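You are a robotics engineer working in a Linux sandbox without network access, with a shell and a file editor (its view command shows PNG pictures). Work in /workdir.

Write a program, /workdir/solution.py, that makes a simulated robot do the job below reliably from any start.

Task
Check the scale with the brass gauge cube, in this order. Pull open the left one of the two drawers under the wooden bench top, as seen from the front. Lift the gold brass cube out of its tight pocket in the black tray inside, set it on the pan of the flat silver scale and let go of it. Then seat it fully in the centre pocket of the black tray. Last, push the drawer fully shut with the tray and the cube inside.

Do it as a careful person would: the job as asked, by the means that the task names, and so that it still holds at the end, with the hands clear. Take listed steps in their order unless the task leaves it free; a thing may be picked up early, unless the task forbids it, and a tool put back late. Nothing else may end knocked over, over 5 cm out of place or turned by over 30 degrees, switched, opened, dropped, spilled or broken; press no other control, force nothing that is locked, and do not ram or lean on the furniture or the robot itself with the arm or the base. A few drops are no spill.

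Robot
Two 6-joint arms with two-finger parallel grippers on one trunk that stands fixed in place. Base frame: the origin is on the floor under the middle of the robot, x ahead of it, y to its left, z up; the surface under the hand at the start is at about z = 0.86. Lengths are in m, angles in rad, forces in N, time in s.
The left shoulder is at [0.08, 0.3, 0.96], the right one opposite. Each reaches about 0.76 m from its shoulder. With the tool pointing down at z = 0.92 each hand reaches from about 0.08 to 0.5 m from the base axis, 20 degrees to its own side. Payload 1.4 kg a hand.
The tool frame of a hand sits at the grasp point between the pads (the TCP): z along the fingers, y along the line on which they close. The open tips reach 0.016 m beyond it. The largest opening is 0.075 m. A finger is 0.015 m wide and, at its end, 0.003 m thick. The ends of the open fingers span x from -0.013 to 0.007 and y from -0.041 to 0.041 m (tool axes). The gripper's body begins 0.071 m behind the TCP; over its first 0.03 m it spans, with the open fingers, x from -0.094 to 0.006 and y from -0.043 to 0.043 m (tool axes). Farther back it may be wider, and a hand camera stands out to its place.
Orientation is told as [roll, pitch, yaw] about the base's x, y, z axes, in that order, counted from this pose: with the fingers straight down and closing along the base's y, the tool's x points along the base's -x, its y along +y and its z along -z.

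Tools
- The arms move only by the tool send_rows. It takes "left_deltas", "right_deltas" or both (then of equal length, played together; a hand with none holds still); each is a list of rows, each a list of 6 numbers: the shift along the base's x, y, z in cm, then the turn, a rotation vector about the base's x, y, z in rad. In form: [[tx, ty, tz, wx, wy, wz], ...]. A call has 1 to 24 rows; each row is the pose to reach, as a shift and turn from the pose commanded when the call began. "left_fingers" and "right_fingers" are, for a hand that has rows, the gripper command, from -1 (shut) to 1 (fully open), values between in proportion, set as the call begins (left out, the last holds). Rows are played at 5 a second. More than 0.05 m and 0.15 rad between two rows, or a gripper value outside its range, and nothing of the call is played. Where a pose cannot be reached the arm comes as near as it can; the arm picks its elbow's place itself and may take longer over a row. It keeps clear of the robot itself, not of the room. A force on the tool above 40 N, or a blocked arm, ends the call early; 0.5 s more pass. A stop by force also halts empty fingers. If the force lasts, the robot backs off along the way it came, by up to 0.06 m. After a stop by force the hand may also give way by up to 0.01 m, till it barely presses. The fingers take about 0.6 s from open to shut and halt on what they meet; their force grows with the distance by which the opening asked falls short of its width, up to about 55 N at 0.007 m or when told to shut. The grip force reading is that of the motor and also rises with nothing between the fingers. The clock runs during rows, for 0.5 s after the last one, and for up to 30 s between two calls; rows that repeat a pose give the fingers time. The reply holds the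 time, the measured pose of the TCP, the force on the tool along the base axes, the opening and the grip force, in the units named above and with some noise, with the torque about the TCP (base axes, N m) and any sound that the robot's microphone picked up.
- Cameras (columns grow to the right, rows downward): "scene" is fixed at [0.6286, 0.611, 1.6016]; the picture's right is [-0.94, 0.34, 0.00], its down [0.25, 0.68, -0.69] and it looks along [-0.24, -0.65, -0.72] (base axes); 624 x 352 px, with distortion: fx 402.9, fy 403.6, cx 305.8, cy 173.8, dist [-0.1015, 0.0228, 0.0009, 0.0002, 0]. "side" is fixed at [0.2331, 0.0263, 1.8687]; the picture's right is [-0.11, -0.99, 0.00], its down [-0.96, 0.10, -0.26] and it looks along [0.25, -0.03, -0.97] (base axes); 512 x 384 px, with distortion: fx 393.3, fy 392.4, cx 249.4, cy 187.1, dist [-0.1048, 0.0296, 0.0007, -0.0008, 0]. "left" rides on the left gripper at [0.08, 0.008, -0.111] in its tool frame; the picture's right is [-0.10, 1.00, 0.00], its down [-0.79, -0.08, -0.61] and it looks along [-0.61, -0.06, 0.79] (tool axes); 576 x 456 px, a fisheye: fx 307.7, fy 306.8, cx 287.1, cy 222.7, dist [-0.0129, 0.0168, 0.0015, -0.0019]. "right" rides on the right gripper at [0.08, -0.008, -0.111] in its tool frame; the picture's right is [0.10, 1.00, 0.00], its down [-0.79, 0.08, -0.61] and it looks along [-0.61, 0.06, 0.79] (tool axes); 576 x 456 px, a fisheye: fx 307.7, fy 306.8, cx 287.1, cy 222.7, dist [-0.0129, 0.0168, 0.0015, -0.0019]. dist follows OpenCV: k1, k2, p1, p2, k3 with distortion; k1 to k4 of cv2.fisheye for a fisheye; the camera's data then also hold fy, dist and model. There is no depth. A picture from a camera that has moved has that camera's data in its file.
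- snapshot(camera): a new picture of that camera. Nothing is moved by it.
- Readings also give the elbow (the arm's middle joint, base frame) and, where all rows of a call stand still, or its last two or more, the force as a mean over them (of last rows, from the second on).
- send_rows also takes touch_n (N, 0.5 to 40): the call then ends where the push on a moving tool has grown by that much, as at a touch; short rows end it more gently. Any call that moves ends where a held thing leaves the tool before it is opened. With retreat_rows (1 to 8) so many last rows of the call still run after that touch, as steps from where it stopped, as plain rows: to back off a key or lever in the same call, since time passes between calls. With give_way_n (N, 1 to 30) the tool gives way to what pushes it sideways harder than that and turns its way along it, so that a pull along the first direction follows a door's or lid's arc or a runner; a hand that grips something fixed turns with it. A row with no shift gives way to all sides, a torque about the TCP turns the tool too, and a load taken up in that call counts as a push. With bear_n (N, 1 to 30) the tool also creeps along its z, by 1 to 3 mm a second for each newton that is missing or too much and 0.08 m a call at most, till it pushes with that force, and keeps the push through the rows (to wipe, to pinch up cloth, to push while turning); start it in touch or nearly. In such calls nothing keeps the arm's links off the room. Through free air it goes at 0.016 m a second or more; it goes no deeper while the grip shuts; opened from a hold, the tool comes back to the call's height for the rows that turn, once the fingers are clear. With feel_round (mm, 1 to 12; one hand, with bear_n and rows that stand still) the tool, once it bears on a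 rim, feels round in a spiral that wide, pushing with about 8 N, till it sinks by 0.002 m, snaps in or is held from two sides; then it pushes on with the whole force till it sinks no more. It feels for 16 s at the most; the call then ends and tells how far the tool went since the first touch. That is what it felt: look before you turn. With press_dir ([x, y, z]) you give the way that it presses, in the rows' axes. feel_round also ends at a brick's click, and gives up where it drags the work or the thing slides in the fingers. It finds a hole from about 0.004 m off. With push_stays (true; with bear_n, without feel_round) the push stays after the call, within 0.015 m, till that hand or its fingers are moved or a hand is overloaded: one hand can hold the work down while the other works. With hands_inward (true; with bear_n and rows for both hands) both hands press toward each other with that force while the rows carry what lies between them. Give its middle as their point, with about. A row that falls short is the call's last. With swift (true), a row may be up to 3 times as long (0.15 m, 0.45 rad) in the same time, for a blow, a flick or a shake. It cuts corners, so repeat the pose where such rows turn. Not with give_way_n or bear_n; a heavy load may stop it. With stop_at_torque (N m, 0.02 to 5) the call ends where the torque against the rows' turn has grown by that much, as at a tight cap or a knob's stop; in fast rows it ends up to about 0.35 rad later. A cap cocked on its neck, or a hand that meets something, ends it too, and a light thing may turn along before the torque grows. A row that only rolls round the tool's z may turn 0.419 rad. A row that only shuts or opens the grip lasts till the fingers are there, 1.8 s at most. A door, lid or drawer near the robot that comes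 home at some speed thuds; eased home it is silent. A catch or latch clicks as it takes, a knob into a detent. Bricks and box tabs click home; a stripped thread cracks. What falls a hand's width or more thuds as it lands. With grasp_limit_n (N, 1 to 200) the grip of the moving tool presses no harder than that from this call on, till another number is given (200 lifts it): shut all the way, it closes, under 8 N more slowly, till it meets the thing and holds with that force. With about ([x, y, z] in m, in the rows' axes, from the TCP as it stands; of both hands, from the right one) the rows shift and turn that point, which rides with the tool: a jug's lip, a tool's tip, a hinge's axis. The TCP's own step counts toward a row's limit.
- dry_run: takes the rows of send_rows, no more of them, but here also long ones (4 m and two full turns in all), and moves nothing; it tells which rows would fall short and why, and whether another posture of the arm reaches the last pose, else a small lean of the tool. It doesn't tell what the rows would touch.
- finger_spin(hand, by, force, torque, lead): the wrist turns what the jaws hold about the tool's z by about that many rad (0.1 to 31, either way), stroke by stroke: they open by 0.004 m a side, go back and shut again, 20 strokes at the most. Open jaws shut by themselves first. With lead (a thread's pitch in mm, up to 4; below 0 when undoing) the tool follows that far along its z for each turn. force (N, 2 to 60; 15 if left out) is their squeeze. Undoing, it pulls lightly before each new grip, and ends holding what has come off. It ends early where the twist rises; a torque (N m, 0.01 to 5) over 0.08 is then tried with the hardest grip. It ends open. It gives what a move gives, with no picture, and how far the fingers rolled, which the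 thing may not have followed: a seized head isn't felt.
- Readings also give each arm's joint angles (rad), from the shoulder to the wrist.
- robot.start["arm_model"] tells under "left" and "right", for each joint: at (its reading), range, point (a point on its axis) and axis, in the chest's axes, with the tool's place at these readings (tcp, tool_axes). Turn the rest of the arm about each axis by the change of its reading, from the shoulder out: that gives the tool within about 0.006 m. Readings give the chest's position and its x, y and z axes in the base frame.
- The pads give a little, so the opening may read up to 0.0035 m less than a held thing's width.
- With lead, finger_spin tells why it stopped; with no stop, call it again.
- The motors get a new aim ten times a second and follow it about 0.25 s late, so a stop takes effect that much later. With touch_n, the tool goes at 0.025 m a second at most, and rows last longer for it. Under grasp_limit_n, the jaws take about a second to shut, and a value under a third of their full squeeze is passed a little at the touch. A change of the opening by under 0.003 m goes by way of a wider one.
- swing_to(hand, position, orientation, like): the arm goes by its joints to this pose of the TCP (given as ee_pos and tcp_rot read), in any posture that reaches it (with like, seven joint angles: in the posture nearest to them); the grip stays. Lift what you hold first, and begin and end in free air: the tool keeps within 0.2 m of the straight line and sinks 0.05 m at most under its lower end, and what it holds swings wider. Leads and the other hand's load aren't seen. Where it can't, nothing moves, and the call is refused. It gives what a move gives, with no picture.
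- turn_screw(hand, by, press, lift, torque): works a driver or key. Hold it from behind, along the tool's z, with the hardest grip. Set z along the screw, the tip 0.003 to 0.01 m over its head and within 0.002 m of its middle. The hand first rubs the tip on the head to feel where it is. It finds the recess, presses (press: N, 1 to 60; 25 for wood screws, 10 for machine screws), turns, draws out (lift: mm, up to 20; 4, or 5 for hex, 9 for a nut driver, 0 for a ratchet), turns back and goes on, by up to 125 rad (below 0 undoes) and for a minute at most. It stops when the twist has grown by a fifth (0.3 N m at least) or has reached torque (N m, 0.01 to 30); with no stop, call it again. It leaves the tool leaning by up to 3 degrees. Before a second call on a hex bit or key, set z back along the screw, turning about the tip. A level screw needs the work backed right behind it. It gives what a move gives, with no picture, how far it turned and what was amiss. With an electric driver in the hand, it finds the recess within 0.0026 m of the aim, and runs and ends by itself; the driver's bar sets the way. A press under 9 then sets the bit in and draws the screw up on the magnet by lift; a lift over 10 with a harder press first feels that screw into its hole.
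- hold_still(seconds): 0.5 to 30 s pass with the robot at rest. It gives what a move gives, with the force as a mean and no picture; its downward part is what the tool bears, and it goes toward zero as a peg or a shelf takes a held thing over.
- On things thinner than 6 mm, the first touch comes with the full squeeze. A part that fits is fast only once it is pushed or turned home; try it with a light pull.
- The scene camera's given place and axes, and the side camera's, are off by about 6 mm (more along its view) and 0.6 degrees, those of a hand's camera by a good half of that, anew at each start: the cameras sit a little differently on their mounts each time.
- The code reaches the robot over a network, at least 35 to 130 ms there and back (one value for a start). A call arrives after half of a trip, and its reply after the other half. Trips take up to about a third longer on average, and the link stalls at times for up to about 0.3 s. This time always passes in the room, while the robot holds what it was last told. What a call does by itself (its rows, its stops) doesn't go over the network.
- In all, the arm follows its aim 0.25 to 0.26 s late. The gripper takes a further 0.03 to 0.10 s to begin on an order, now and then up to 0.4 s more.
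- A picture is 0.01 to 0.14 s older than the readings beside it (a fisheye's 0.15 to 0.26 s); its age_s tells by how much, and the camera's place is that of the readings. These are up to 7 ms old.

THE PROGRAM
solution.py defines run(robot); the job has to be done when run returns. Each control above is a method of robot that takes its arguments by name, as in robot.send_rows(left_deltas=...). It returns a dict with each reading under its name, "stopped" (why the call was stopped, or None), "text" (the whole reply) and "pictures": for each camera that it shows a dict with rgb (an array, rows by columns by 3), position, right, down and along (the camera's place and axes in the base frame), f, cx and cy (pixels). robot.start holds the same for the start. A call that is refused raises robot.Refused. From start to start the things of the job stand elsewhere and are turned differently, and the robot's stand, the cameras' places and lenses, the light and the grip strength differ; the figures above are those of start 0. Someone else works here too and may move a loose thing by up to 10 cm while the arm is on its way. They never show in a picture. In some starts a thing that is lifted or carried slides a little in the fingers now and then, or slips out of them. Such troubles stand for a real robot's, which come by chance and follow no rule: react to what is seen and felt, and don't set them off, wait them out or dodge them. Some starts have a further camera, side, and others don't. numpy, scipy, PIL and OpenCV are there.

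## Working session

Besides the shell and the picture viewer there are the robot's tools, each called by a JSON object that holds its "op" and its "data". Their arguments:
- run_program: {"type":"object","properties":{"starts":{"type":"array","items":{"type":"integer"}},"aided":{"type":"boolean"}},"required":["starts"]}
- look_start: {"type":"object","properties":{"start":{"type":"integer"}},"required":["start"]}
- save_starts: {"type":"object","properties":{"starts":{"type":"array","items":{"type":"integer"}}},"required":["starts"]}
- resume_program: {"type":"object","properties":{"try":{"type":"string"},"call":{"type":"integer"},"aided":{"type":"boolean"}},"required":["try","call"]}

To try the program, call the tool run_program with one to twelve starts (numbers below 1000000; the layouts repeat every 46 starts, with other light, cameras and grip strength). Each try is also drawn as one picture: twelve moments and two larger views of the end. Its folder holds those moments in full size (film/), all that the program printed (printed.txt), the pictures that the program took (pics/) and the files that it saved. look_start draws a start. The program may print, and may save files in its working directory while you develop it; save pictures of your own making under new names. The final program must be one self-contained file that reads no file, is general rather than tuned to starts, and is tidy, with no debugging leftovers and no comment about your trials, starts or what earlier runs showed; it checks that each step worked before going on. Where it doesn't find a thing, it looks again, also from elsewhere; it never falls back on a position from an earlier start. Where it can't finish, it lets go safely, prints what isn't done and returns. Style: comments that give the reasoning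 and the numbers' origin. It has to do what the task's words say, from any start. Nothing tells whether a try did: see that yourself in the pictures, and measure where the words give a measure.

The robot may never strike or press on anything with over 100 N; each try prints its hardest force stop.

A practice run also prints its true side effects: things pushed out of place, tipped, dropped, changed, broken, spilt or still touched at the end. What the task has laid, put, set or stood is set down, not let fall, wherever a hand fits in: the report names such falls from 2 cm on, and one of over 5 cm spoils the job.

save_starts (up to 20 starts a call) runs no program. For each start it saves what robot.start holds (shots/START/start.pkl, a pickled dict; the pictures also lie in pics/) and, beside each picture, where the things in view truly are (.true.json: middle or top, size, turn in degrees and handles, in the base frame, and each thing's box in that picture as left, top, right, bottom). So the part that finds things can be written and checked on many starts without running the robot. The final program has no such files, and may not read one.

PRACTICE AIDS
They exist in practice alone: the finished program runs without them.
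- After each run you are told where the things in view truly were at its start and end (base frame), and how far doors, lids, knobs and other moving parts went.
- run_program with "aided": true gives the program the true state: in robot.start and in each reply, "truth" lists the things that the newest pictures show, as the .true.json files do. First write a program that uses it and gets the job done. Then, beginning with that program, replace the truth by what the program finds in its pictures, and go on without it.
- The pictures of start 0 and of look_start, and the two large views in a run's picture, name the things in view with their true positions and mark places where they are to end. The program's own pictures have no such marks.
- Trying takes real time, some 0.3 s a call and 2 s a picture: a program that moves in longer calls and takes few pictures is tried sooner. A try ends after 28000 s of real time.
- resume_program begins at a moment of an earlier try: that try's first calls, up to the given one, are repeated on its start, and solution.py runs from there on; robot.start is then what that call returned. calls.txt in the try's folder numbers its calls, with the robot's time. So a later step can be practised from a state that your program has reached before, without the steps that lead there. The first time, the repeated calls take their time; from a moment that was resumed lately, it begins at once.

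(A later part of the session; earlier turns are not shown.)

```bash
cd /workdir && cat src/50_room.py src/70_plan.py
```

```text
# ---------------------------------------------------------------------------
# Obstacles
# ---------------------------------------------------------------------------

# Boxes as (low corner, high corner).  The robot's own: shoulder beam, column and mast.
BEAM_FRONT = 0.167
TRUNK = [((-0.07, -0.425, 0.81), (BEAM_FRONT, 0.425, 0.89)),
         ((-0.07, -0.07, 0), (0.07, 0.07, 0.81)), ((-0.06, -0.03, 0.89), (0.0, 0.03, 2.0))]
# The bench: its top, what is under it, the second drawer's handle, and the tall
# instruments along its back.
BENCH = [((BENCH_EDGE, -1.2, SLAB_BOTTOM), (0.8, BENCH_LEFT_END, BENCH_TOP)),
         ((PANEL_FRONT, -1.2, 0), (0.8, BENCH_LEFT_END, SLAB_BOTTOM)),
         ((-0.006, -0.78, 0.745), (PANEL_FRONT, -0.64, 0.77)),
         ((0.28, -1.2, BENCH_TOP), (0.8, BENCH_LEFT_END, 1.4))]
DRAWER = [((PANEL_FRONT, -0.35, PANEL_BOTTOM), (PANEL_BACK, 0.35, PANEL_TOP)),
          ((PANEL_BACK, -0.34, PANEL_BOTTOM), (0.55, -DRAWER_HALF_WIDTH, WALL_TOP)),
          ((PANEL_BACK, DRAWER_HALF_WIDTH, PANEL_BOTTOM), (0.55, 0.34, WALL_TOP)),
          ((PANEL_BACK, -0.34, PANEL_BOTTOM), (0.55, 0.34, DRAWER_FLOOR))]
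HANDLE = [((-0.006, -0.07, 0.745), (PANEL_FRONT, 0.07, 0.77))]
# The tray is as high as the cubes in it, and the scale as its button.
TRAY = [((-TRAY_SIDE / 2, -TRAY_SIDE / 2, -TRAY_THICKNESS),
         (TRAY_SIDE / 2, TRAY_SIDE / 2, CUBE - POCKET_DEPTH))]
SCALE = [((-SCALE_SIZE[0] / 2, -SCALE_SIZE[1] / 2, BENCH_TOP - SCALE_TOP),
          (SCALE_SIZE[0] / 2, SCALE_SIZE[1] / 2, 0.003))]


def distance(points, boxes):
    """From each point to the nearest box; negative inside one."""
    nearest = np.inf
    for low, high in boxes:
        x, y, z = (np.maximum(a - points[..., i], points[..., i] - b)
                   for i, (a, b) in enumerate(zip(low, high)))
        outside = np.sqrt(np.maximum(x, 0) ** 2 + np.maximum(y, 0) ** 2 + np.maximum(z, 0) ** 2)
        nearest = np.minimum(nearest, outside + np.minimum(np.maximum(np.maximum(x, y), z), 0))
    return nearest


def widest_opening(bench):
    """How far the drawer can come out before its front meets the robot's shoulder beam."""
    out = np.arange(0, DRAWER_TRAVEL - 0.005, 0.005)
    rim = np.linspace((PANEL_FRONT, -0.335, PANEL_TOP), (PANEL_FRONT, 0.335, PANEL_TOP), 15)
    free = bench.place(rim - out[:, None, None] * FORWARD)[..., 0].min(1) > BEAM_FRONT
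    return out[max(np.cumprod(free).sum() - 1, 0)]


class Stand:
    """The tray or the scale: a flat thing for the cube to stand on, by which a hand also
    takes its bearings.  Its top, the cube's foot on it and the ground round it are heights."""

    def __init__(self, name, find, boxes, top, foot, ground):
        self.name, self.find, self.boxes = name, find, boxes
        self.top, self.foot, self.ground = top, foot, ground
        self.pose, self.lost = None, True

    def put(self, pose):
        self.pose, self.lost = upright([*pose.p[:2], self.top], pose.yaw), False

    def footing(self, point):
        """The height at which a cube at this point stands."""
        on_it = self.pose is not None and distance(self.pose.local(point) * [1, 1, 0], self.boxes) < 0
        return self.foot if on_it else self.ground


class Room:
    """What is known of the workplace.  Places of things are kept in the bench's frame."""

    def __init__(self):
        self.opening = 0.0
        self.tray = Stand("tray", find_tray, TRAY, TRAY_TOP, TRAY_TOP - POCKET_DEPTH, DRAWER_FLOOR)
        self.scale = Stand("scale", find_scale, SCALE, SCALE_TOP, SCALE_TOP, BENCH_TOP)
        self.cube = None
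        self.arms = []

    def stand_near(self, point):
        return self.scale if point[2] > SLAB_BOTTOM else self.tray

    def slide_to(self, opening):
        """Note a new opening of the drawer; what lies in it goes along."""
        by, self.opening = (self.opening - opening) * FORWARD, opening
        if self.tray.pose is not None:
            self.tray.pose = self.tray.pose.shifted(by)
        if self.cube is not None and self.cube.p[2] < SLAB_BOTTOM:
            self.cube = self.cube.shifted(by)

    def clearance(self, arm, joints, gap, working=False, opening=None):
        """The least distance of the arm from anything, for each set of joint angles.
        At work, the fingertips may touch, and the fingers may go between the cubes."""
        middles, radii = balls(arm.side, joints, gap, arm.lean)
        on_bench = arm.bench.local(middles)
        opening = np.asarray(self.opening if opening is None else opening)
        in_drawer = on_bench + opening[..., None, None] * FORWARD
        # The controller keeps a centimetre or so from the trunk by itself.
        found = [distance(middles, TRUNK) - 0.01, distance(on_bench, BENCH + self.clutter()),
                 distance(in_drawer, DRAWER)]
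        fine = [distance(in_drawer, HANDLE)]
        for stand, group in ((self.tray, fine), (self.scale, found)):
            if stand.pose is not None:
                group.append(distance(stand.pose.local(on_bench), stand.boxes))
        found = np.min(found, 0)
        first = FINGERS if working else 0
        found[..., first:] = np.minimum(found, np.min(fine, 0))[..., first:]
        return (found - radii)[..., TIPS if working else 0:].min(-1)

    def clutter(self):
        """Hand tools up to 0.09 m high may lie on the top, except right beside the scale."""
        spans = [(-1.2, BENCH_LEFT_END)]
        if self.scale.pose is not None:
            middle = self.scale.pose.p[1]
            spans = [(-1.2, middle - 0.22), (middle + 0.33, BENCH_LEFT_END)]
        return [((0.0, low, BENCH_TOP), (0.8, high, BENCH_TOP + 0.09)) for low, high in spans]

    def in_sight(self, eye, points):
        """Whether points show from eye, past the drawer's rim and the edge of the top."""
        def at(height):
            share = (height - points[..., 2:]) / np.maximum((eye - points)[..., 2:], 1e-3)
            return points + np.clip(share, 0, 1) * (eye - points)

        return (points[..., 2] > SLAB_BOTTOM) | (
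            (at(PANEL_TOP)[..., 0] > PANEL_BACK - self.opening)
            & (abs(at(WALL_TOP)[..., 1]) < DRAWER_HALF_WIDTH)
            & (np.maximum(at(SLAB_BOTTOM), at(BENCH_TOP))[..., 0] < BENCH_EDGE))

    def open_spots(self):
        """Places all over the drawer's floor and the front of the top, 0.04 m apart."""
        return np.array(
            [(x, y, DRAWER_FLOOR) for x in np.arange(PANEL_BACK - self.opening + 0.02, 0.08, 0.04)
             for y in np.arange(-0.3, 0.31, 0.04)]
            + [(x, y, BENCH_TOP) for x in np.arange(0, 0.25, 0.04)
               for y in np.arange(-0.5, 0.31, 0.04)])

    def overhang(self, points):
        """How far points lie outside the ground plan of the open drawer and the top behind it."""
        side = DRAWER_HALF_WIDTH - 0.04
        plan = [((PANEL_BACK - self.opening + 0.04, -side, 0), (0.8, side, 2)),
                ((BENCH_EDGE + 0.04, -1.2, 0), (0.8, side, 2))]
        return np.maximum(distance(points, plan), 0)

# ---------------------------------------------------------------------------
# Choosing tool poses, in the bench's frame
# ---------------------------------------------------------------------------

EYE = np.array([0.08, 0.0, -0.111])     # a hand's camera in its tool's frame
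SIGHT = np.array([-0.31, 0.0, 0.951])   # the middle of its view that the gripper leaves free
TIP = np.array([0.0, 0.0, 0.016])       # the ends of the fingers
HANDLE_GAP = 0.05
OUT_OF_THE_QUESTION = 1000              # as a cost


def vantage(arm, target, range_, tilt):
    """The cost of a tool pose, and that pose, from which the arm's camera sees target from
    about range_ away with the fingers near this tilt."""
    toward = np.arctan2(*(target - arm.bench.local(SHOULDER[arm.side]))[1::-1])
    headings, tilts, ranges = np.array(list(itertools.product(
        toward + np.arange(-90, 91, 15) * DEG, np.arange(-20, 61, 5) * DEG, (1, 1.15, 1.3, 1.5)))).T
    R = pointing(headings, tilts)
    P = target - (range_ * ranges)[:, None] * (R @ SIGHT) - R @ EYE
    joints, room = joints_for(arm.side, *arm.reading(Pose(P, R)))
    clear = arm.room.clearance(arm, joints, FULL_GAP)
    hidden = ~arm.room.in_sight(P + R @ EYE, target)
    cost = (abs(tilts - tilt) + 0.3 * abs(wrapped(headings)) + ranges + 3 * hidden
            + 10 * np.maximum(0.25 - room, 0) + 100 * np.maximum(0.05 - clear, 0))
    best = np.argmin(cost)
    return cost[best], Pose(P[best], R[best])


def plan_pull(arm):
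    """The arm's best way to draw the handle out: (merit, tool poses).
    The jaws close on the bar from above and below, nearly level to pass under the top,
    and pivot down about it on the way so that the wrist stays off the trunk."""
    out = np.arange(0, widest_opening(arm.bench) + 0.005, 0.01)
    options = np.array(list(itertools.product(
        (-90, 90), range(-40, 41, 10), (70, 78, 86), (10, 20, 30, 45, 60), (-0.02, 0, 0.02))))
    roll, swivel, first, last = options.T[:4, :, None] * DEG
    aside = options[:, 4:]
    tilt = first + (last - first) * np.clip((out - 0.03) / 0.35, 0, 1)
    R = pointing(0, tilt) @ about(2, roll) @ about(1, swivel)
    P = np.stack(np.broadcast_arrays(0.003 - out, aside, HANDLE_HEIGHT), -1)
    joints, room = joints_for(arm.side, *arm.reading(Pose(P, R)))
    before = joints_for(arm.side, *arm.reading(Pose(P[:, 0] - 0.1 * R[:, 0, :, 2], R[:, 0])))[1]
    # The pads reach 0.016 m beyond the TCP, so a grip 0.007 m short still holds.  If even that
    # seems out of reach, the nearest will do for a closer look.
    least = min(-0.14, room[:, 0].max() - 0.2)
    usable = np.flatnonzero((room[:, 0] > least) & (before > 0.1))
    if not len(usable):
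        return -np.inf, []
    joints, room = joints[usable], room[usable]
    free = arm.room.clearance(arm, joints, 0.012, True, out) > 0.008
    count = np.cumprod(free & ((room > 0.15) | (out < 0.03)), 1).sum(1)
    under_top = arm.room.clearance(arm, joints[:, 0], HANDLE_GAP, True, 0.0)
    merit = (0.01 * count + 3 * np.minimum(under_top, 0.02)
             + 0.2 * np.minimum(room[:, 0], 0.3) + np.minimum(room[:, 0], 0)
             - (0.05 * abs(swivel) + 0.5 * abs(aside) + 0.02 * (first - last))[usable, 0])
    best = np.argmax(merit)
    return merit[best], [Pose(p, r) for p, r in zip(P[usable[best]], R[usable[best]])][:count[best]]


def strain(arm, P, R, gap, opening=None):
    """What it costs to work at tool poses near obstacles or joint limits.
    The balls overstate the arm, and a grip a centimetre short still holds, so a
    slightly negative clearance or room is dear but not ruled out."""
    joints, room = joints_for(arm.side, *arm.reading(Pose(P, R)))
    clear, usable = np.full(room.shape, -0.01), room > -0.3
    if opening is not None:
        opening = np.broadcast_to(opening, room.shape)[usable]
    if usable.any():
        clear[usable] = arm.room.clearance(arm, joints[usable], gap, True, opening)
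    shortfalls = ((0.03 - clear) / 0.01, (0.008 - clear) / 0.002, (0.3 - room) / 0.1, -room / 0.02)
    return sum(np.maximum(s, 0) ** 2 for s in shortfalls) + OUT_OF_THE_QUESTION * (clear < -0.006)


def best_way(costs, P, R):
    best = np.argmin(costs)
    return costs[best], [Pose(p, r) for p, r in zip(*(
        np.broadcast_to(a, P.shape[:2] + a.shape[2:])[best] for a in (P, R)))]


def plan_slide(arm, to):
    """The arm's best way to move the drawer by its rim, where the handle is too near the
    trunk: (cost, tool poses, the first and the last above the rim)."""
    out = np.r_[arm.room.opening, np.linspace(arm.room.opening, to, 5), to]
    rise = np.array([0.05, 0, 0, 0, 0, 0, 0.05]) - 0.012
    grips = [(x, side * (DRAWER_HALF_WIDTH + 0.005), WALL_TOP, heading, tilt)
             for x in np.arange(0.1, 0.36, 0.02) for side in (1, -1) for heading in (0, 180)
             for tilt in (0, 15, 30, 45)]
    grips += [((PANEL_FRONT + PANEL_BACK) / 2, y, PANEL_TOP, heading, tilt)
              for y in np.arange(-0.28, 0.29, 0.04) for heading in (-90, 90) for tilt in (0, 15, 30)]
    grips = np.array(grips)[:, None]
    P = grips[..., :3] - out[:, None] * FORWARD + rise[:, None] * UP
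    R = pointing(grips[..., 3] * DEG, grips[..., 4] * DEG)
    return best_way(strain(arm, P, R, FULL_GAP, out).max(1) + grips[:, 0, 4] / 60, P, R)


def plan_push(arm, opening):
    """The arm's best way to push the drawer shut with its closed fingertips, beside the
    handle: (cost, tool poses, the first two in front of the panel).
    The fingers start steep, between the trunk and the panel, and end flat, under the top."""
    out = np.r_[opening + 0.03, opening + 0.03, np.linspace(opening, 0, 12)]
    options = np.array(list(itertools.product(
        (-90, 0, 90), (-30, 0, 30), (5, 20, 40, 60), (60, 75), (-0.3, -0.21, -0.12, 0.12, 0.21, 0.3))))
    roll, heading, first, last = options.T[:4, :, None] * DEG
    R = pointing(heading, last + (first - last) * np.minimum(out / opening, 1)) @ about(2, roll)
    tips = np.stack(np.broadcast_arrays(PANEL_FRONT - out, options[:, 4:], 0.775), -1)
    tips[:, 0, 2] += 0.07
    P = tips - R @ TIP
    costs = strain(arm, P, R, 0.0, np.minimum(out - 0.02, opening))
    return best_way(costs.max(1) + costs.mean(1) + (abs(heading) + 0.5 * (last - first))[:, 0], P, R)
```

```bash
cd /workdir && cat src/10_geometry.py src/20_world.py src/30_vision.py src/35_finding.py
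```

```text
import copy
import itertools
import time
from typing import NamedTuple

import cv2
import numpy as np
from scipy.spatial.transform import Rotation

# ---------------------------------------------------------------------------
# Poses
# ---------------------------------------------------------------------------

DEG = np.pi / 180
FORWARD, LEFTWARD, UP = np.eye(3)
TOOL_DOWN = np.diag([-1.0, 1.0, -1.0])  # the tool's axes at roll = pitch = yaw = 0


def about(axis, angle):
    """Rotation matrices about axis 0, 1 or 2, for one angle or an array of them."""
    angle = np.asarray(angle, float)
    i, j = (axis + 1) % 3, (axis + 2) % 3
    R = np.zeros(angle.shape + (3, 3))
    R[..., axis, axis] = 1
    R[..., i, i] = R[..., j, j] = np.cos(angle)
    R[..., j, i] = np.sin(angle)
    R[..., i, j] = -np.sin(angle)
    return R


def turn(vector):
    return Rotation.from_rotvec(np.array(vector, float)).as_matrix()


def turn_vector(R):
    return Rotation.from_matrix(R).as_rotvec()


def unit(vectors):
    return vectors / np.maximum(np.linalg.norm(vectors, axis=-1, keepdims=True), 1e-12)


def wrapped(angle, period=2 * np.pi):
    return (angle + period / 2) % period - period / 2


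class Pose(NamedTuple):
    """A frame: its origin p, and its axes as the columns of R."""
    p: np.ndarray
    R: np.ndarray

    def place(self, points):
        return np.asarray(points, float) @ self.R.T + self.p

    def local(self, points):
        return (np.asarray(points, float) - self.p) @ self.R

    def __matmul__(self, other):
        return Pose(self.place(other.p), self.R @ other.R)

    def inverse(self):
        return Pose(-self.p @ self.R, self.R.T)

    def shifted(self, by):
        return Pose(self.p + by, self.R)

    @property
    def yaw(self):
        return np.arctan2(self.R[1, 0] - self.R[0, 1], self.R[0, 0] + self.R[1, 1])


def upright(p, yaw=0.0):
    return Pose(np.array(p, float), about(2, yaw))


ORIGIN = upright((0, 0, 0))


def pivoted(point, R):
    """The motion that turns by R about this point."""
    return Pose(point - R @ point, R)


def pointing(yaw, tilt):
    """Tool axes with the fingers tilted from straight down toward the heading yaw.
    The jaws close level, and the hand's camera hangs on the side opposite the heading."""
    return about(2, yaw) @ about(1, -np.asarray(tilt)) @ TOOL_DOWN


def corners(low, high):
    return np.array(list(itertools.product(*zip(low, high))), float)


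# ---------------------------------------------------------------------------
# Sizes of the things (m).  Where they stand is always found in the pictures.
# ---------------------------------------------------------------------------

# The bench's frame lies on the floor under the middle of the shut left handle:
# x runs into the bench, y to the left as seen from the front.
BENCH_TOP, SLAB_BOTTOM = 0.86, 0.825
BENCH_EDGE = -0.016                     # the top overhangs the handle by this much
BENCH_LEFT_END = 0.446
HANDLE_HEIGHT, HANDLE_LENGTH = 0.758, 0.128
PANEL_FRONT, PANEL_BACK = 0.037, 0.055  # the two faces of the drawer's front panel
PANEL_BOTTOM, PANEL_TOP = 0.70, 0.815
RAIL_FRONT, RAIL_BOTTOM = 0.067, 0.68   # the frame's rail under the drawers
DRAWER_HALF_WIDTH = 0.33                # to the inner faces of its side walls
DRAWER_FLOOR, WALL_TOP = 0.707, 0.795
DRAWER_TRAVEL = 0.445

CUBE, CUBE_ROUNDING = 0.025, 0.001
CUBE_DARK_RIM = 0.0003                  # so much of its rounded edges does not show as gold
# The tray's frame lies in the middle of its top face; it has 3 x 3 pockets.
TRAY_SIDE, TRAY_THICKNESS = 0.136, 0.011
POCKET_PITCH, POCKET_SIDE, POCKET_DEPTH = 0.042, 0.028, 0.003
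TRAY_TOP = DRAWER_FLOOR + TRAY_THICKNESS
# The scale's frame lies in the middle of its top face, with x away from the display.
SCALE_SIZE, SCALE_TOP, SCALE_PLATE = (0.22, 0.17), 0.878, 0.004
PAN_MIDDLE, PAN_SIZE = np.array([0.018, 0.0, 0.0]), np.array([0.146, 0.14])


# ---------------------------------------------------------------------------
# Pictures
# ---------------------------------------------------------------------------

# The corners of one finger in the tool's frame, with y counted from its pad.
FINGER = np.array([[0.007, 0, 0.016], [-0.013, 0, 0.016], [0.007, 0.003, 0.016],
                   [-0.013, 0.003, 0.016], [0.007, 0.022, -0.045], [-0.032, 0, -0.014],
                   [0.007, 0, -0.058], [0.007, 0.022, -0.058], [-0.09, 0, -0.038],
                   [-0.09, 0.022, -0.038]])


class View:
    """One picture, with the place of its camera and of the tool that carries that.  These
    start out as the robot reckons them; for a fixed camera the base stands for the tool."""

    def __init__(self, picture, tool=ORIGIN, gap=None):
        self.tool = tool
        self.eye = np.array(picture["position"], float)
        self.axes = np.array([picture[name] for name in ("right", "down", "along")], float)
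        self.focal = np.array([picture["f"], picture.get("fy", picture["f"])])
        self.middle = np.array([picture["cx"], picture["cy"]])
        self.dist = np.r_[picture.get("dist", []), np.zeros(5)][:5]
        self.fisheye = picture.get("model") == "fisheye"
        rgb = cv2.GaussianBlur(picture["rgb"].astype(np.float32), (0, 0), 0.6)
        self.free = np.pad(np.ones((rgb.shape[0] - 6, rgb.shape[1] - 6), np.float32), 3)
        if self.fisheye:  # the lens leaves the picture's corners black
            rows, columns = np.indices(self.free.shape)
            self.free[np.hypot(columns - self.middle[0], rows - self.middle[1]) > 315] = 0
        # Over a quarter of any picture is grey (gripper, drawer, floor): that shows its cast.
        red, _, blue = rgb[self.free > 0].T + 1
        cast = np.sqrt(np.percentile(red / blue, 25))
        self.rgb = rgb * np.float32([1 / cast, 1, cast])
        red, green, blue = np.moveaxis(self.rgb, -1, 0)
        # Shadows scale a picture, so edges are weighed by ratios: the log of the
        # brightness, and the share of red over blue (0 for grey, 0.2 for wood).
        self.light = np.log((red + green + blue) / 3 + 8)
        self.warmth = (red - blue) / (red + blue + 16)
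        self.wood = np.log(np.maximum(red - blue, 0) + 25)
        self.whole = self.free.copy()
        if gap is not None:
            for side in (1, -1):
                self.hide(tool.place((FINGER + [0, gap / 2, 0]) * [1, side, 1]))
            self.hide(tool.place(corners((-0.094, -0.06, -0.11), (0.007, 0.06, -0.055))))

    def refer_to(self, frame):
        """From now on, tell this view in another frame (which is given in the present one)."""
        self.eye, self.axes = frame.local(self.eye), self.axes @ frame.R
        self.tool = frame.inverse() @ self.tool

    def project(self, points):
        x, y, z = np.moveaxis((np.asarray(points, float) - self.eye) @ self.axes.T, -1, 0)
        k = self.dist
        if self.fisheye:
            radius = np.maximum(np.hypot(x, y), 1e-9)
            angle = np.arctan2(radius, z)
            s = angle * (1 + np.polyval([k[3], k[2], k[1], k[0], 0], angle ** 2)) / radius
            flat, ahead = np.stack([x * s, y * s], -1), angle < 1.7
        else:
            x, y = x / np.maximum(z, 1e-3), y / np.maximum(z, 1e-3)
            r2 = x * x + y * y
            s = 1 + np.polyval([k[4], k[1], k[0], 0], r2)
            flat = np.stack([x * s + 2 * k[2] * x * y + k[3] * (r2 + 2 * x * x),
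                             y * s + 2 * k[3] * x * y + k[2] * (r2 + 2 * y * y)], -1)
            ahead = (z > 0.01) & (r2 < 2.5)
        return np.where(ahead[..., None], flat * self.focal + self.middle, -1000.0)

    def ray(self, pixel):
        K = np.array([[self.focal[0], 0, self.middle[0]], [0, self.focal[1], self.middle[1]],
                      [0, 0, 1]])
        pixel = np.array(pixel, float).reshape(1, 1, 2)
        flat = (cv2.fisheye.undistortPoints(pixel, K, self.dist[:4]) if self.fisheye
                else cv2.undistortPoints(pixel, K, self.dist))
        return unit(np.r_[flat.ravel(), 1] @ self.axes)

    def hide(self, solid, rim=6):
        """Mark what lies behind a convex solid as unusable; the rim (px) allows for
        the camera's seat on its mount."""
        mix = np.linspace(0, 1, 6)[:, None, None, None]  # a fisheye bends the edges
        pixels = self.project(mix * solid + (1 - mix) * solid[:, None]).reshape(-1, 2)
        hull = cv2.convexHull(pixels[pixels[:, 0] > -1000].round().astype(np.int32))
        cv2.fillConvexPoly(self.free, hull, 0)
        cv2.polylines(self.free, [hull], True, 0, 2 * rim + 1)


def sample(image, pixels):
    """The image's values at an array of (column, row) pairs; zero outside it."""
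    grid = np.asarray(pixels, np.float32).reshape(len(pixels), -1, 2)
    values = cv2.remap(image, grid, None, cv2.INTER_LINEAR)
    return values.reshape(pixels.shape[:-1] + image.shape[2:])


def find_rectangle(view, image, step, size, guess, span, yaws, cell=0.002):
    """Search the level plane through guess for a rectangle that is lower in image than its
    surroundings, by about step.  Gives its pose and the share of its outline that shows."""
    half = np.round(np.array(size) / 2 / cell).astype(int)
    strip, count = 4, int(span / cell)
    x, y = [np.arange(-n, n + 1) * cell for n in half + count + strip]
    grid = np.stack(np.broadcast_arrays(x[:, None], y, 0.0), -1)
    best = (guess, 0.0)
    for yaw in yaws:
        frame = upright(guess.p, guess.yaw + yaw)
        pixels = view.project(frame.place(grid))
        values, free = sample(image, pixels), sample(view.free, pixels)
        score = 0
        for axis, side in itertools.product((0, 1), (1, -1)):
            out, back = (np.roll(values, -s * side * strip // 2, axis) for s in (1, -1))
            rise = np.clip((out - back) / step, -0.5, 1)
            rise *= np.roll(free, strip // 2, axis) * np.roll(free, -strip // 2, axis)
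            length = 2 * half[1 - axis] + 1
            along = cv2.blur(rise, (length, 3) if axis == 0 else (3, length))
            score = score + np.roll(along, -side * half[axis], axis) / 4
        inner = tuple(slice(n + strip, -n - strip) for n in half)
        at = np.unravel_index(np.argmax(score[inner]), score[inner].shape)
        if score[inner][at] > best[1]:
            best = (Pose(frame.place(grid[inner][at]), frame.R), float(score[inner][at]))
    return best


def edge(start, end, rising, step, count, layer=0):
    """Rows of (point, direction, the way in which the image rises across it, usual rise,
    layer of the image in which it shows)."""
    start, end = np.array(start, float), np.array(end, float)
    points = start + (np.arange(count)[:, None] + 0.5) / count * (end - start)
    return np.c_[points, np.tile(np.r_[unit(end - start), rising, step, layer], (count, 1))]


def edge_profiles(view, image, usable, edges, pose, reach):
    """For each edge point in view: how clear an edge (0 to 1) lies at each half pixel across
    it, out to reach, and how many pixels it moves across by a shift and a turn of the model."""
    points, usual, layers = edges[:, :3], edges[:, 9:10], edges[:, 10].astype(int)
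    pixels = view.project(pose.place(points))
    jacobian = 1e4 * (view.project(pose.place(points[:, None] + 1e-4 * np.eye(3))) - pixels[:, None])
    along, rising = (np.einsum("nk,nkp->np", edges[:, k:k + 3], jacobian) for k in (3, 6))
    along = unit(along)
    across = unit(rising - along * np.sum(rising * along, -1, keepdims=True))
    line = pixels[:, None] + np.arange(-reach - 1, reach + 1.01, 0.5)[:, None] * across[:, None]
    profile = sample(image, line + along[:, None]) + sample(image, line - along[:, None])
    profile = np.atleast_3d(profile)[np.arange(len(edges)), :, layers]
    free = sample(usable, line) > 0.99
    rise = np.maximum(profile[:, 4:] - profile[:, :-4], 0) * free[:, 4:] * free[:, :-4] / 2
    seen, slopes = free[:, 2 * reach + 2], np.einsum("nkp,np->nk", jacobian, across)
    # The ratio keeps a harsh edge from outweighing faint ones, and leaves each peak in place.
    return np.float32(rise / (rise + usual / 2))[seen], np.c_[slopes, np.cross(points, slopes)][seen]


def fit_edges(view, image, edges_from, guess, shift, lean, reach, usable=None):
    """Move a model from guess until its edges lie on the picture's.  shift and lean say how
    far off the guess may be, per axis of the model, and reach how far that is in pixels.
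    A swarm of poses is scattered ever less widely over ever less blurred edges, and the best
    are kept.  Gives the pose and its support, the share of its edge points that show."""
    spread = np.r_[np.broadcast_to(shift, 3), np.broadcast_to(lean, 3)]
    random, swarm = np.random.default_rng(0), np.zeros((40, 6))
    for blur in np.geomspace(reach / 4, 0.15, 18):
        change = swarm[0]
        pose = guess @ Pose(change[:3], turn(change[3:]))
        clear, slopes = edge_profiles(view, image, view.free if usable is None else usable,
                                      edges_from(pose.local(view.eye)), pose, reach)
        if len(clear) < 15:
            return guess, 0.0
        width = 2 * int(blur) + 1
        table = cv2.blur(cv2.dilate(clear, np.ones((1, width))), (width, 1))
        scatter = np.linalg.inv(slopes.T @ slopes / len(slopes) / blur ** 2 + np.diag(spread ** -2.0))
        steps = random.multivariate_normal(np.zeros(6), scatter, (20, 40))
        swarm = (swarm + steps * np.linspace(0, 1.5, 20)[:, None, None]).reshape(-1, 6)
        columns = 2 * ((swarm - change) @ slopes.T + reach)
        scores = sample(table, np.stack(np.broadcast_arrays(columns, np.arange(len(clear))), -1)).mean(1)
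        swarm = swarm[np.argsort(0.002 * np.sum((swarm / spread) ** 2, 1) - scores)[:40]]
    change = swarm.mean(0)
    return guess @ Pose(change[:3], turn(change[3:])), float(np.mean(clear[:, 2 * reach] > 0.4))


def slide_edges(view, image, edges, shifts, yaws=(0.0,), width=0.002, pivot=None):
    """Try a model at each shift, and at each yaw about pivot or the tool.  Gives the pose at which
    its edges show best, and how well, from 0 to 1; edges mostly out of view count for less."""
    best = (ORIGIN, 0.0)
    for yaw in yaws:
        frame = pivoted(view.tool.p if pivot is None else pivot, about(2, yaw))
        points = edges[:, :3] + shifts[:, None]
        high, low = (view.project(frame.place(points + sign * width * edges[:, 6:9]))
                     for sign in (1, -1))
        seen = sample(view.free, high) * sample(view.free, low)
        rise = np.tanh((sample(image, high) - sample(image, low)) / edges[:, 9])
        scores = np.sum(rise * seen, 1) / np.maximum(seen.sum(1), len(edges) / 3)
        if scores.max() > best[1]:
            best = (frame @ upright(shifts[np.argmax(scores)]), float(scores.max()))
    return best


SIDES = [(np.array([x, y, 0.0]), np.array([-y, x, 0.0]))
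         for x, y in ((1, 0), (0, 1), (-1, 0), (0, -1))]  # (outward, along) of a square


def tray_outline(eye):
    """The dark tray against the lighter floor.  Its sides and its pockets' walls are darker
    still, so each that faces the eye, and is at least a pixel wide, gives two edges."""
    edges, half = [], TRAY_SIDE / 2
    for out, along in SIDES:
        edges.append(edge(out * half - along * half, out * half + along * half,
                          -out if eye @ out > half else out, 0.15, 20))
        walls = [(out * half, half, TRAY_THICKNESS, 0, 20)] + [
            (POCKET_PITCH * np.array([row, column, 0]) - out * POCKET_SIDE / 2,
             POCKET_SIDE * 0.45, POCKET_DEPTH, 1, 4) for row in (-1, 0, 1) for column in (-1, 0, 1)]
        for top, reach, height, with_rim, count in walls:
            if height * (eye - top) @ out / np.sum((eye - top) ** 2) > with_rim / 300:
                edges += [edge(middle - along * reach, middle + along * reach, rising, 0.15, count)
                          for middle, rising in ((top - height * UP, out), (top, -out))[:1 + with_rim]]
    return np.vstack(edges)


def scale_outline(eye):
    """The grey plate against the wood, without its rounded corners."""
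    edges, half = [], np.r_[np.array(SCALE_SIZE) / 2, 0]
    for out, along in SIDES:
        middle = out * half - UP * SCALE_PLATE * (eye @ out > abs(out @ half))
        reach = along * (abs(along @ half) - 0.02)
        edges.append(edge(middle - reach, middle + reach, out, 0.05, 24))
    return np.vstack(edges)


def gold_patches(view):
    """Middles and areas (px) of the patches that have the colour of brass: both red and
    green far above blue.  On this measure wood stays under 0.22 and brass is over 0.35."""
    red, green, blue = np.moveaxis(view.rgb, -1, 0)
    gold = (np.minimum(red, 1.1 * green) - blue) / (red + blue + 16) * (red > 0.97 * green)
    count, labels, stats, _ = cv2.connectedComponentsWithStats((gold > 0.27).astype(np.uint8))
    patches = []
    for label in np.flatnonzero(stats[1:, cv2.CC_STAT_AREA] >= 12) + 1:
        # A glint bleaches part of a face, so take the patch's convex hull.
        hull = cv2.convexHull(cv2.findNonZero((labels == label).astype(np.uint8)))
        moments = cv2.moments(hull)
        if moments["m00"] > 0:
            patches.append((np.array([moments["m10"], moments["m01"]]) / moments["m00"],
                            moments["m00"] + cv2.arcLength(hull, True) / 2))
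    return patches


def fit_cube(view, guess, shift, lean):
    """Fit the cube's outline, and the creases between its faces, to the picture."""
    red, green, blue = np.moveaxis(view.rgb, -1, 0)
    radius = np.linalg.norm(view.project(guess.p + CUBE * view.axes[0]) - view.project(guess.p))
    angles = np.linspace(0, 2 * np.pi, 60)
    ring = view.project(guess.p) + 1.1 * radius * np.c_[np.cos(angles), np.sin(angles)]
    # Linear in the colours, so that blur does not shift its edges, and at most zero on the
    # background.  A face that mirrors a lamp turns white, and counts by its brightness.
    warmth = max(np.percentile(sample(view.warmth, ring), 85), 0.1)
    gold = np.maximum(red - blue - warmth * (red + blue),
                      0.6 * (green - 1.6 * np.percentile(sample(green, ring), 80)))
    normals = np.vstack([np.eye(3), -np.eye(3)])
    top = np.argmax(normals @ guess.R[2])

    def cube_edges(eye):
        facing = np.sum(unit(eye - normals * CUBE / 2) * normals, 1)
        edges = []
        for a, b in itertools.permutations(range(6), 2):
            along, out = np.cross(normals[a], normals[b]), normals[a] + normals[b]
            if facing[a] < 0 or not along.any():
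                continue
            axis, half = out * (CUBE / 2 - CUBE_ROUNDING - CUBE_DARK_RIM), along * CUBE * 0.42
            if facing[b] < 0:
                sideways = unit(np.cross(eye - axis, along))
                middle = axis + CUBE_ROUNDING * sideways * np.sign(sideways @ out)
                edges.append(edge(middle - half, middle + half, -out, 12, 8))
            elif a == top and min(facing[a], facing[b]) > 0.2:
                # The lamps glint along the top's rounded edges, above the duller sides.
                middle = out * (CUBE / 2 - CUBE_DARK_RIM)
                edges.append(edge(middle - half, middle + half, normals[a] - normals[b], 30, 8, 1))
        return np.vstack(edges)

    return fit_edges(view, np.dstack([gold, green]), cube_edges, guess, shift, lean,
                     int(0.4 * radius) + 3, view.whole)


# ---------------------------------------------------------------------------
# Finding the things.  Poses go in and come out in the frame that the view is told in.
# ---------------------------------------------------------------------------

def find_flat(view, image, step, size, outline, guess, span):
    """Fit a flat thing that lies at guess, or within span of it: (pose, support)."""
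    # A hand's camera is up to some centimetres and degrees off its reckoned pose.
    starts = [guess] + [find_rectangle(view, image, step, size, guess.shifted(rise * UP), span,
                                       np.arange(-40, 46, 10) * DEG, max(size) / 70)[0]
                        for rise in (-0.025, 0, 0.025) if span]
    reach = int(np.clip(0.025 * view.focal[0] / np.linalg.norm(guess.p - view.eye), 8, 48))
    fits = [fit_edges(view, image, outline, start, 0.015 if span else 0.008, 3 * DEG, reach)
            for start in starts]

    def merit(fit):
        """Other lines may match too, but as a rule at a wrong height, aslant, or elsewhere."""
        shift, axes = guess.inverse() @ fit[0]
        return (fit[1] - 4 * abs(shift[2]) - np.linalg.norm(axes[:2, 2])
                - 0.12 * (np.linalg.norm(shift[:2]) > 0.025))

    return max(fits, key=merit)


def find_tray(view, guess, span):
    """The cubes in it hide up to a third of its edges."""
    pose, support = find_flat(view, view.light, 0.25, [TRAY_SIDE] * 2, tray_outline, guess, span)
    return pose if support > 0.6 else None


def find_scale(view, guess, span):
    """Other things on the bench may match three of its sides, so nearly all must show."""
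    # Blue things are cooler than the wood too, and must not pass for the grey plate.
    image = np.where(cv2.erode(view.warmth, np.ones((5, 5))) < -0.18, np.float32(0.3), view.warmth)
    pose, support = find_flat(view, image, 0.12, SCALE_SIZE, scale_outline, guess, span)
    return pose if support > 0.85 else None


def find_cube(view, guess, span, lean, yaws=(0,)):
    """Look for the cube within span of guess, and turned from it by about lean, per axis,
    around one of yaws (degrees).  Its range comes from its apparent size, to about 2 %."""
    best, up = (None, 0.6), guess.R[:, 2]
    for pixel, area in gold_patches(view):
        ray = view.ray(pixel)
        way = up if ray @ up < -0.3 else ray  # a flat view cannot be ranged by the height
        reach = (guess.p - view.eye) @ way / (ray @ way)
        middle = view.eye + reach * ray
        face = (view.focal[0] * CUBE / reach) ** 2
        if reach < 0 or np.linalg.norm(middle - guess.p) > span or not 0.15 < area / face < 3:
            continue
        for yaw in yaws:
            cube, support = fit_cube(view, Pose(middle, guess.R @ about(2, yaw * DEG)),
                                     0.06 * reach, lean)
            # Other yellow things fit only at a range that puts them at the wrong height.
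            if support > best[1] and abs((cube.p - guess.p) @ up) < 0.04:
                best = (cube, support)
    return best[0]


def is_seated(view, place):
    """Whether the cube sits flat in the pocket, where its pose would be place.  With one edge
    on the rim it would lean by at least 7 degrees, and its middle would be 0.0015 m higher."""
    cube = find_cube(view, place, 0.025, 6 * DEG)
    if cube is None:
        return False
    # The flatter the view, the more of the cube's foot the rim hides.  That adds up to 3 degrees
    # to its lean and falsifies its range, but not the line of sight to it.
    sight, play = unit(cube.p - view.eye), (POCKET_SIDE - CUBE) / 2
    line = place.local(cube.p + np.linspace(-0.014, 0.008, 45)[:, None] * sight)
    return (cube.R[2, 2] > np.cos((4.5 + 3 * np.linalg.norm(sight[:2])) * DEG)
            and distance(line, [((-play, -play, 0), (play, play, 0))]).min() < 0.0009)


def squared(pose, like):
    """The one of a square thing's four poses that is turned least from like."""
    quarters = np.round((like.inverse() @ pose).yaw / (np.pi / 2))
    return Pose(pose.p, pose.R @ about(2, -quarters * np.pi / 2))


# Finding the bench.  Each of these refers the view to the bench's frame, as far as it can.

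SHIFTS = np.arange(-0.04, 0.041, 0.002)[:, None]


def register_level(view, seen, height):
    """By a thing that was seen with this pose, but is known to lie level at this height."""
    level = pivoted(view.tool.p, seen.R @ about(2, -seen.yaw))
    view.refer_to(level @ upright((level.local(seen.p)[2] - height) * UP))


def register_top(view):
    """By the front edge of the wooden top."""
    height = SLAB_BOTTOM if view.eye[0] < BENCH_EDGE else BENCH_TOP
    slab = edge((BENCH_EDGE, -0.4, height), (BENCH_EDGE, 0.4, height), (1, 0, 1), 0.08, 80)
    pose, score = slide_edges(view, view.warmth, slab, SHIFTS * FORWARD,
                              np.arange(-5, 5.1, 0.5) * DEG)
    if score > 0.2:
        view.refer_to(pose)


def register_walls(view, opening):
    """By the open drawer's side walls, whose inner faces are darker than their tops and the floor."""
    front, walls = PANEL_BACK - opening + 0.03, []
    for side in (1, -1):
        y = side * DRAWER_HALF_WIDTH
        walls += [edge((front, y, WALL_TOP), (-0.04, y, WALL_TOP), (0, side, 0), 0.1, 30),
                  edge((front, y, DRAWER_FLOOR), (-0.04, y, DRAWER_FLOOR), (0, -side, 0), 0.1, 30)]
    pose, score = slide_edges(view, view.light, np.vstack(walls), SHIFTS * LEFTWARD)
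    if score > 0.4:
        view.refer_to(pose)
```

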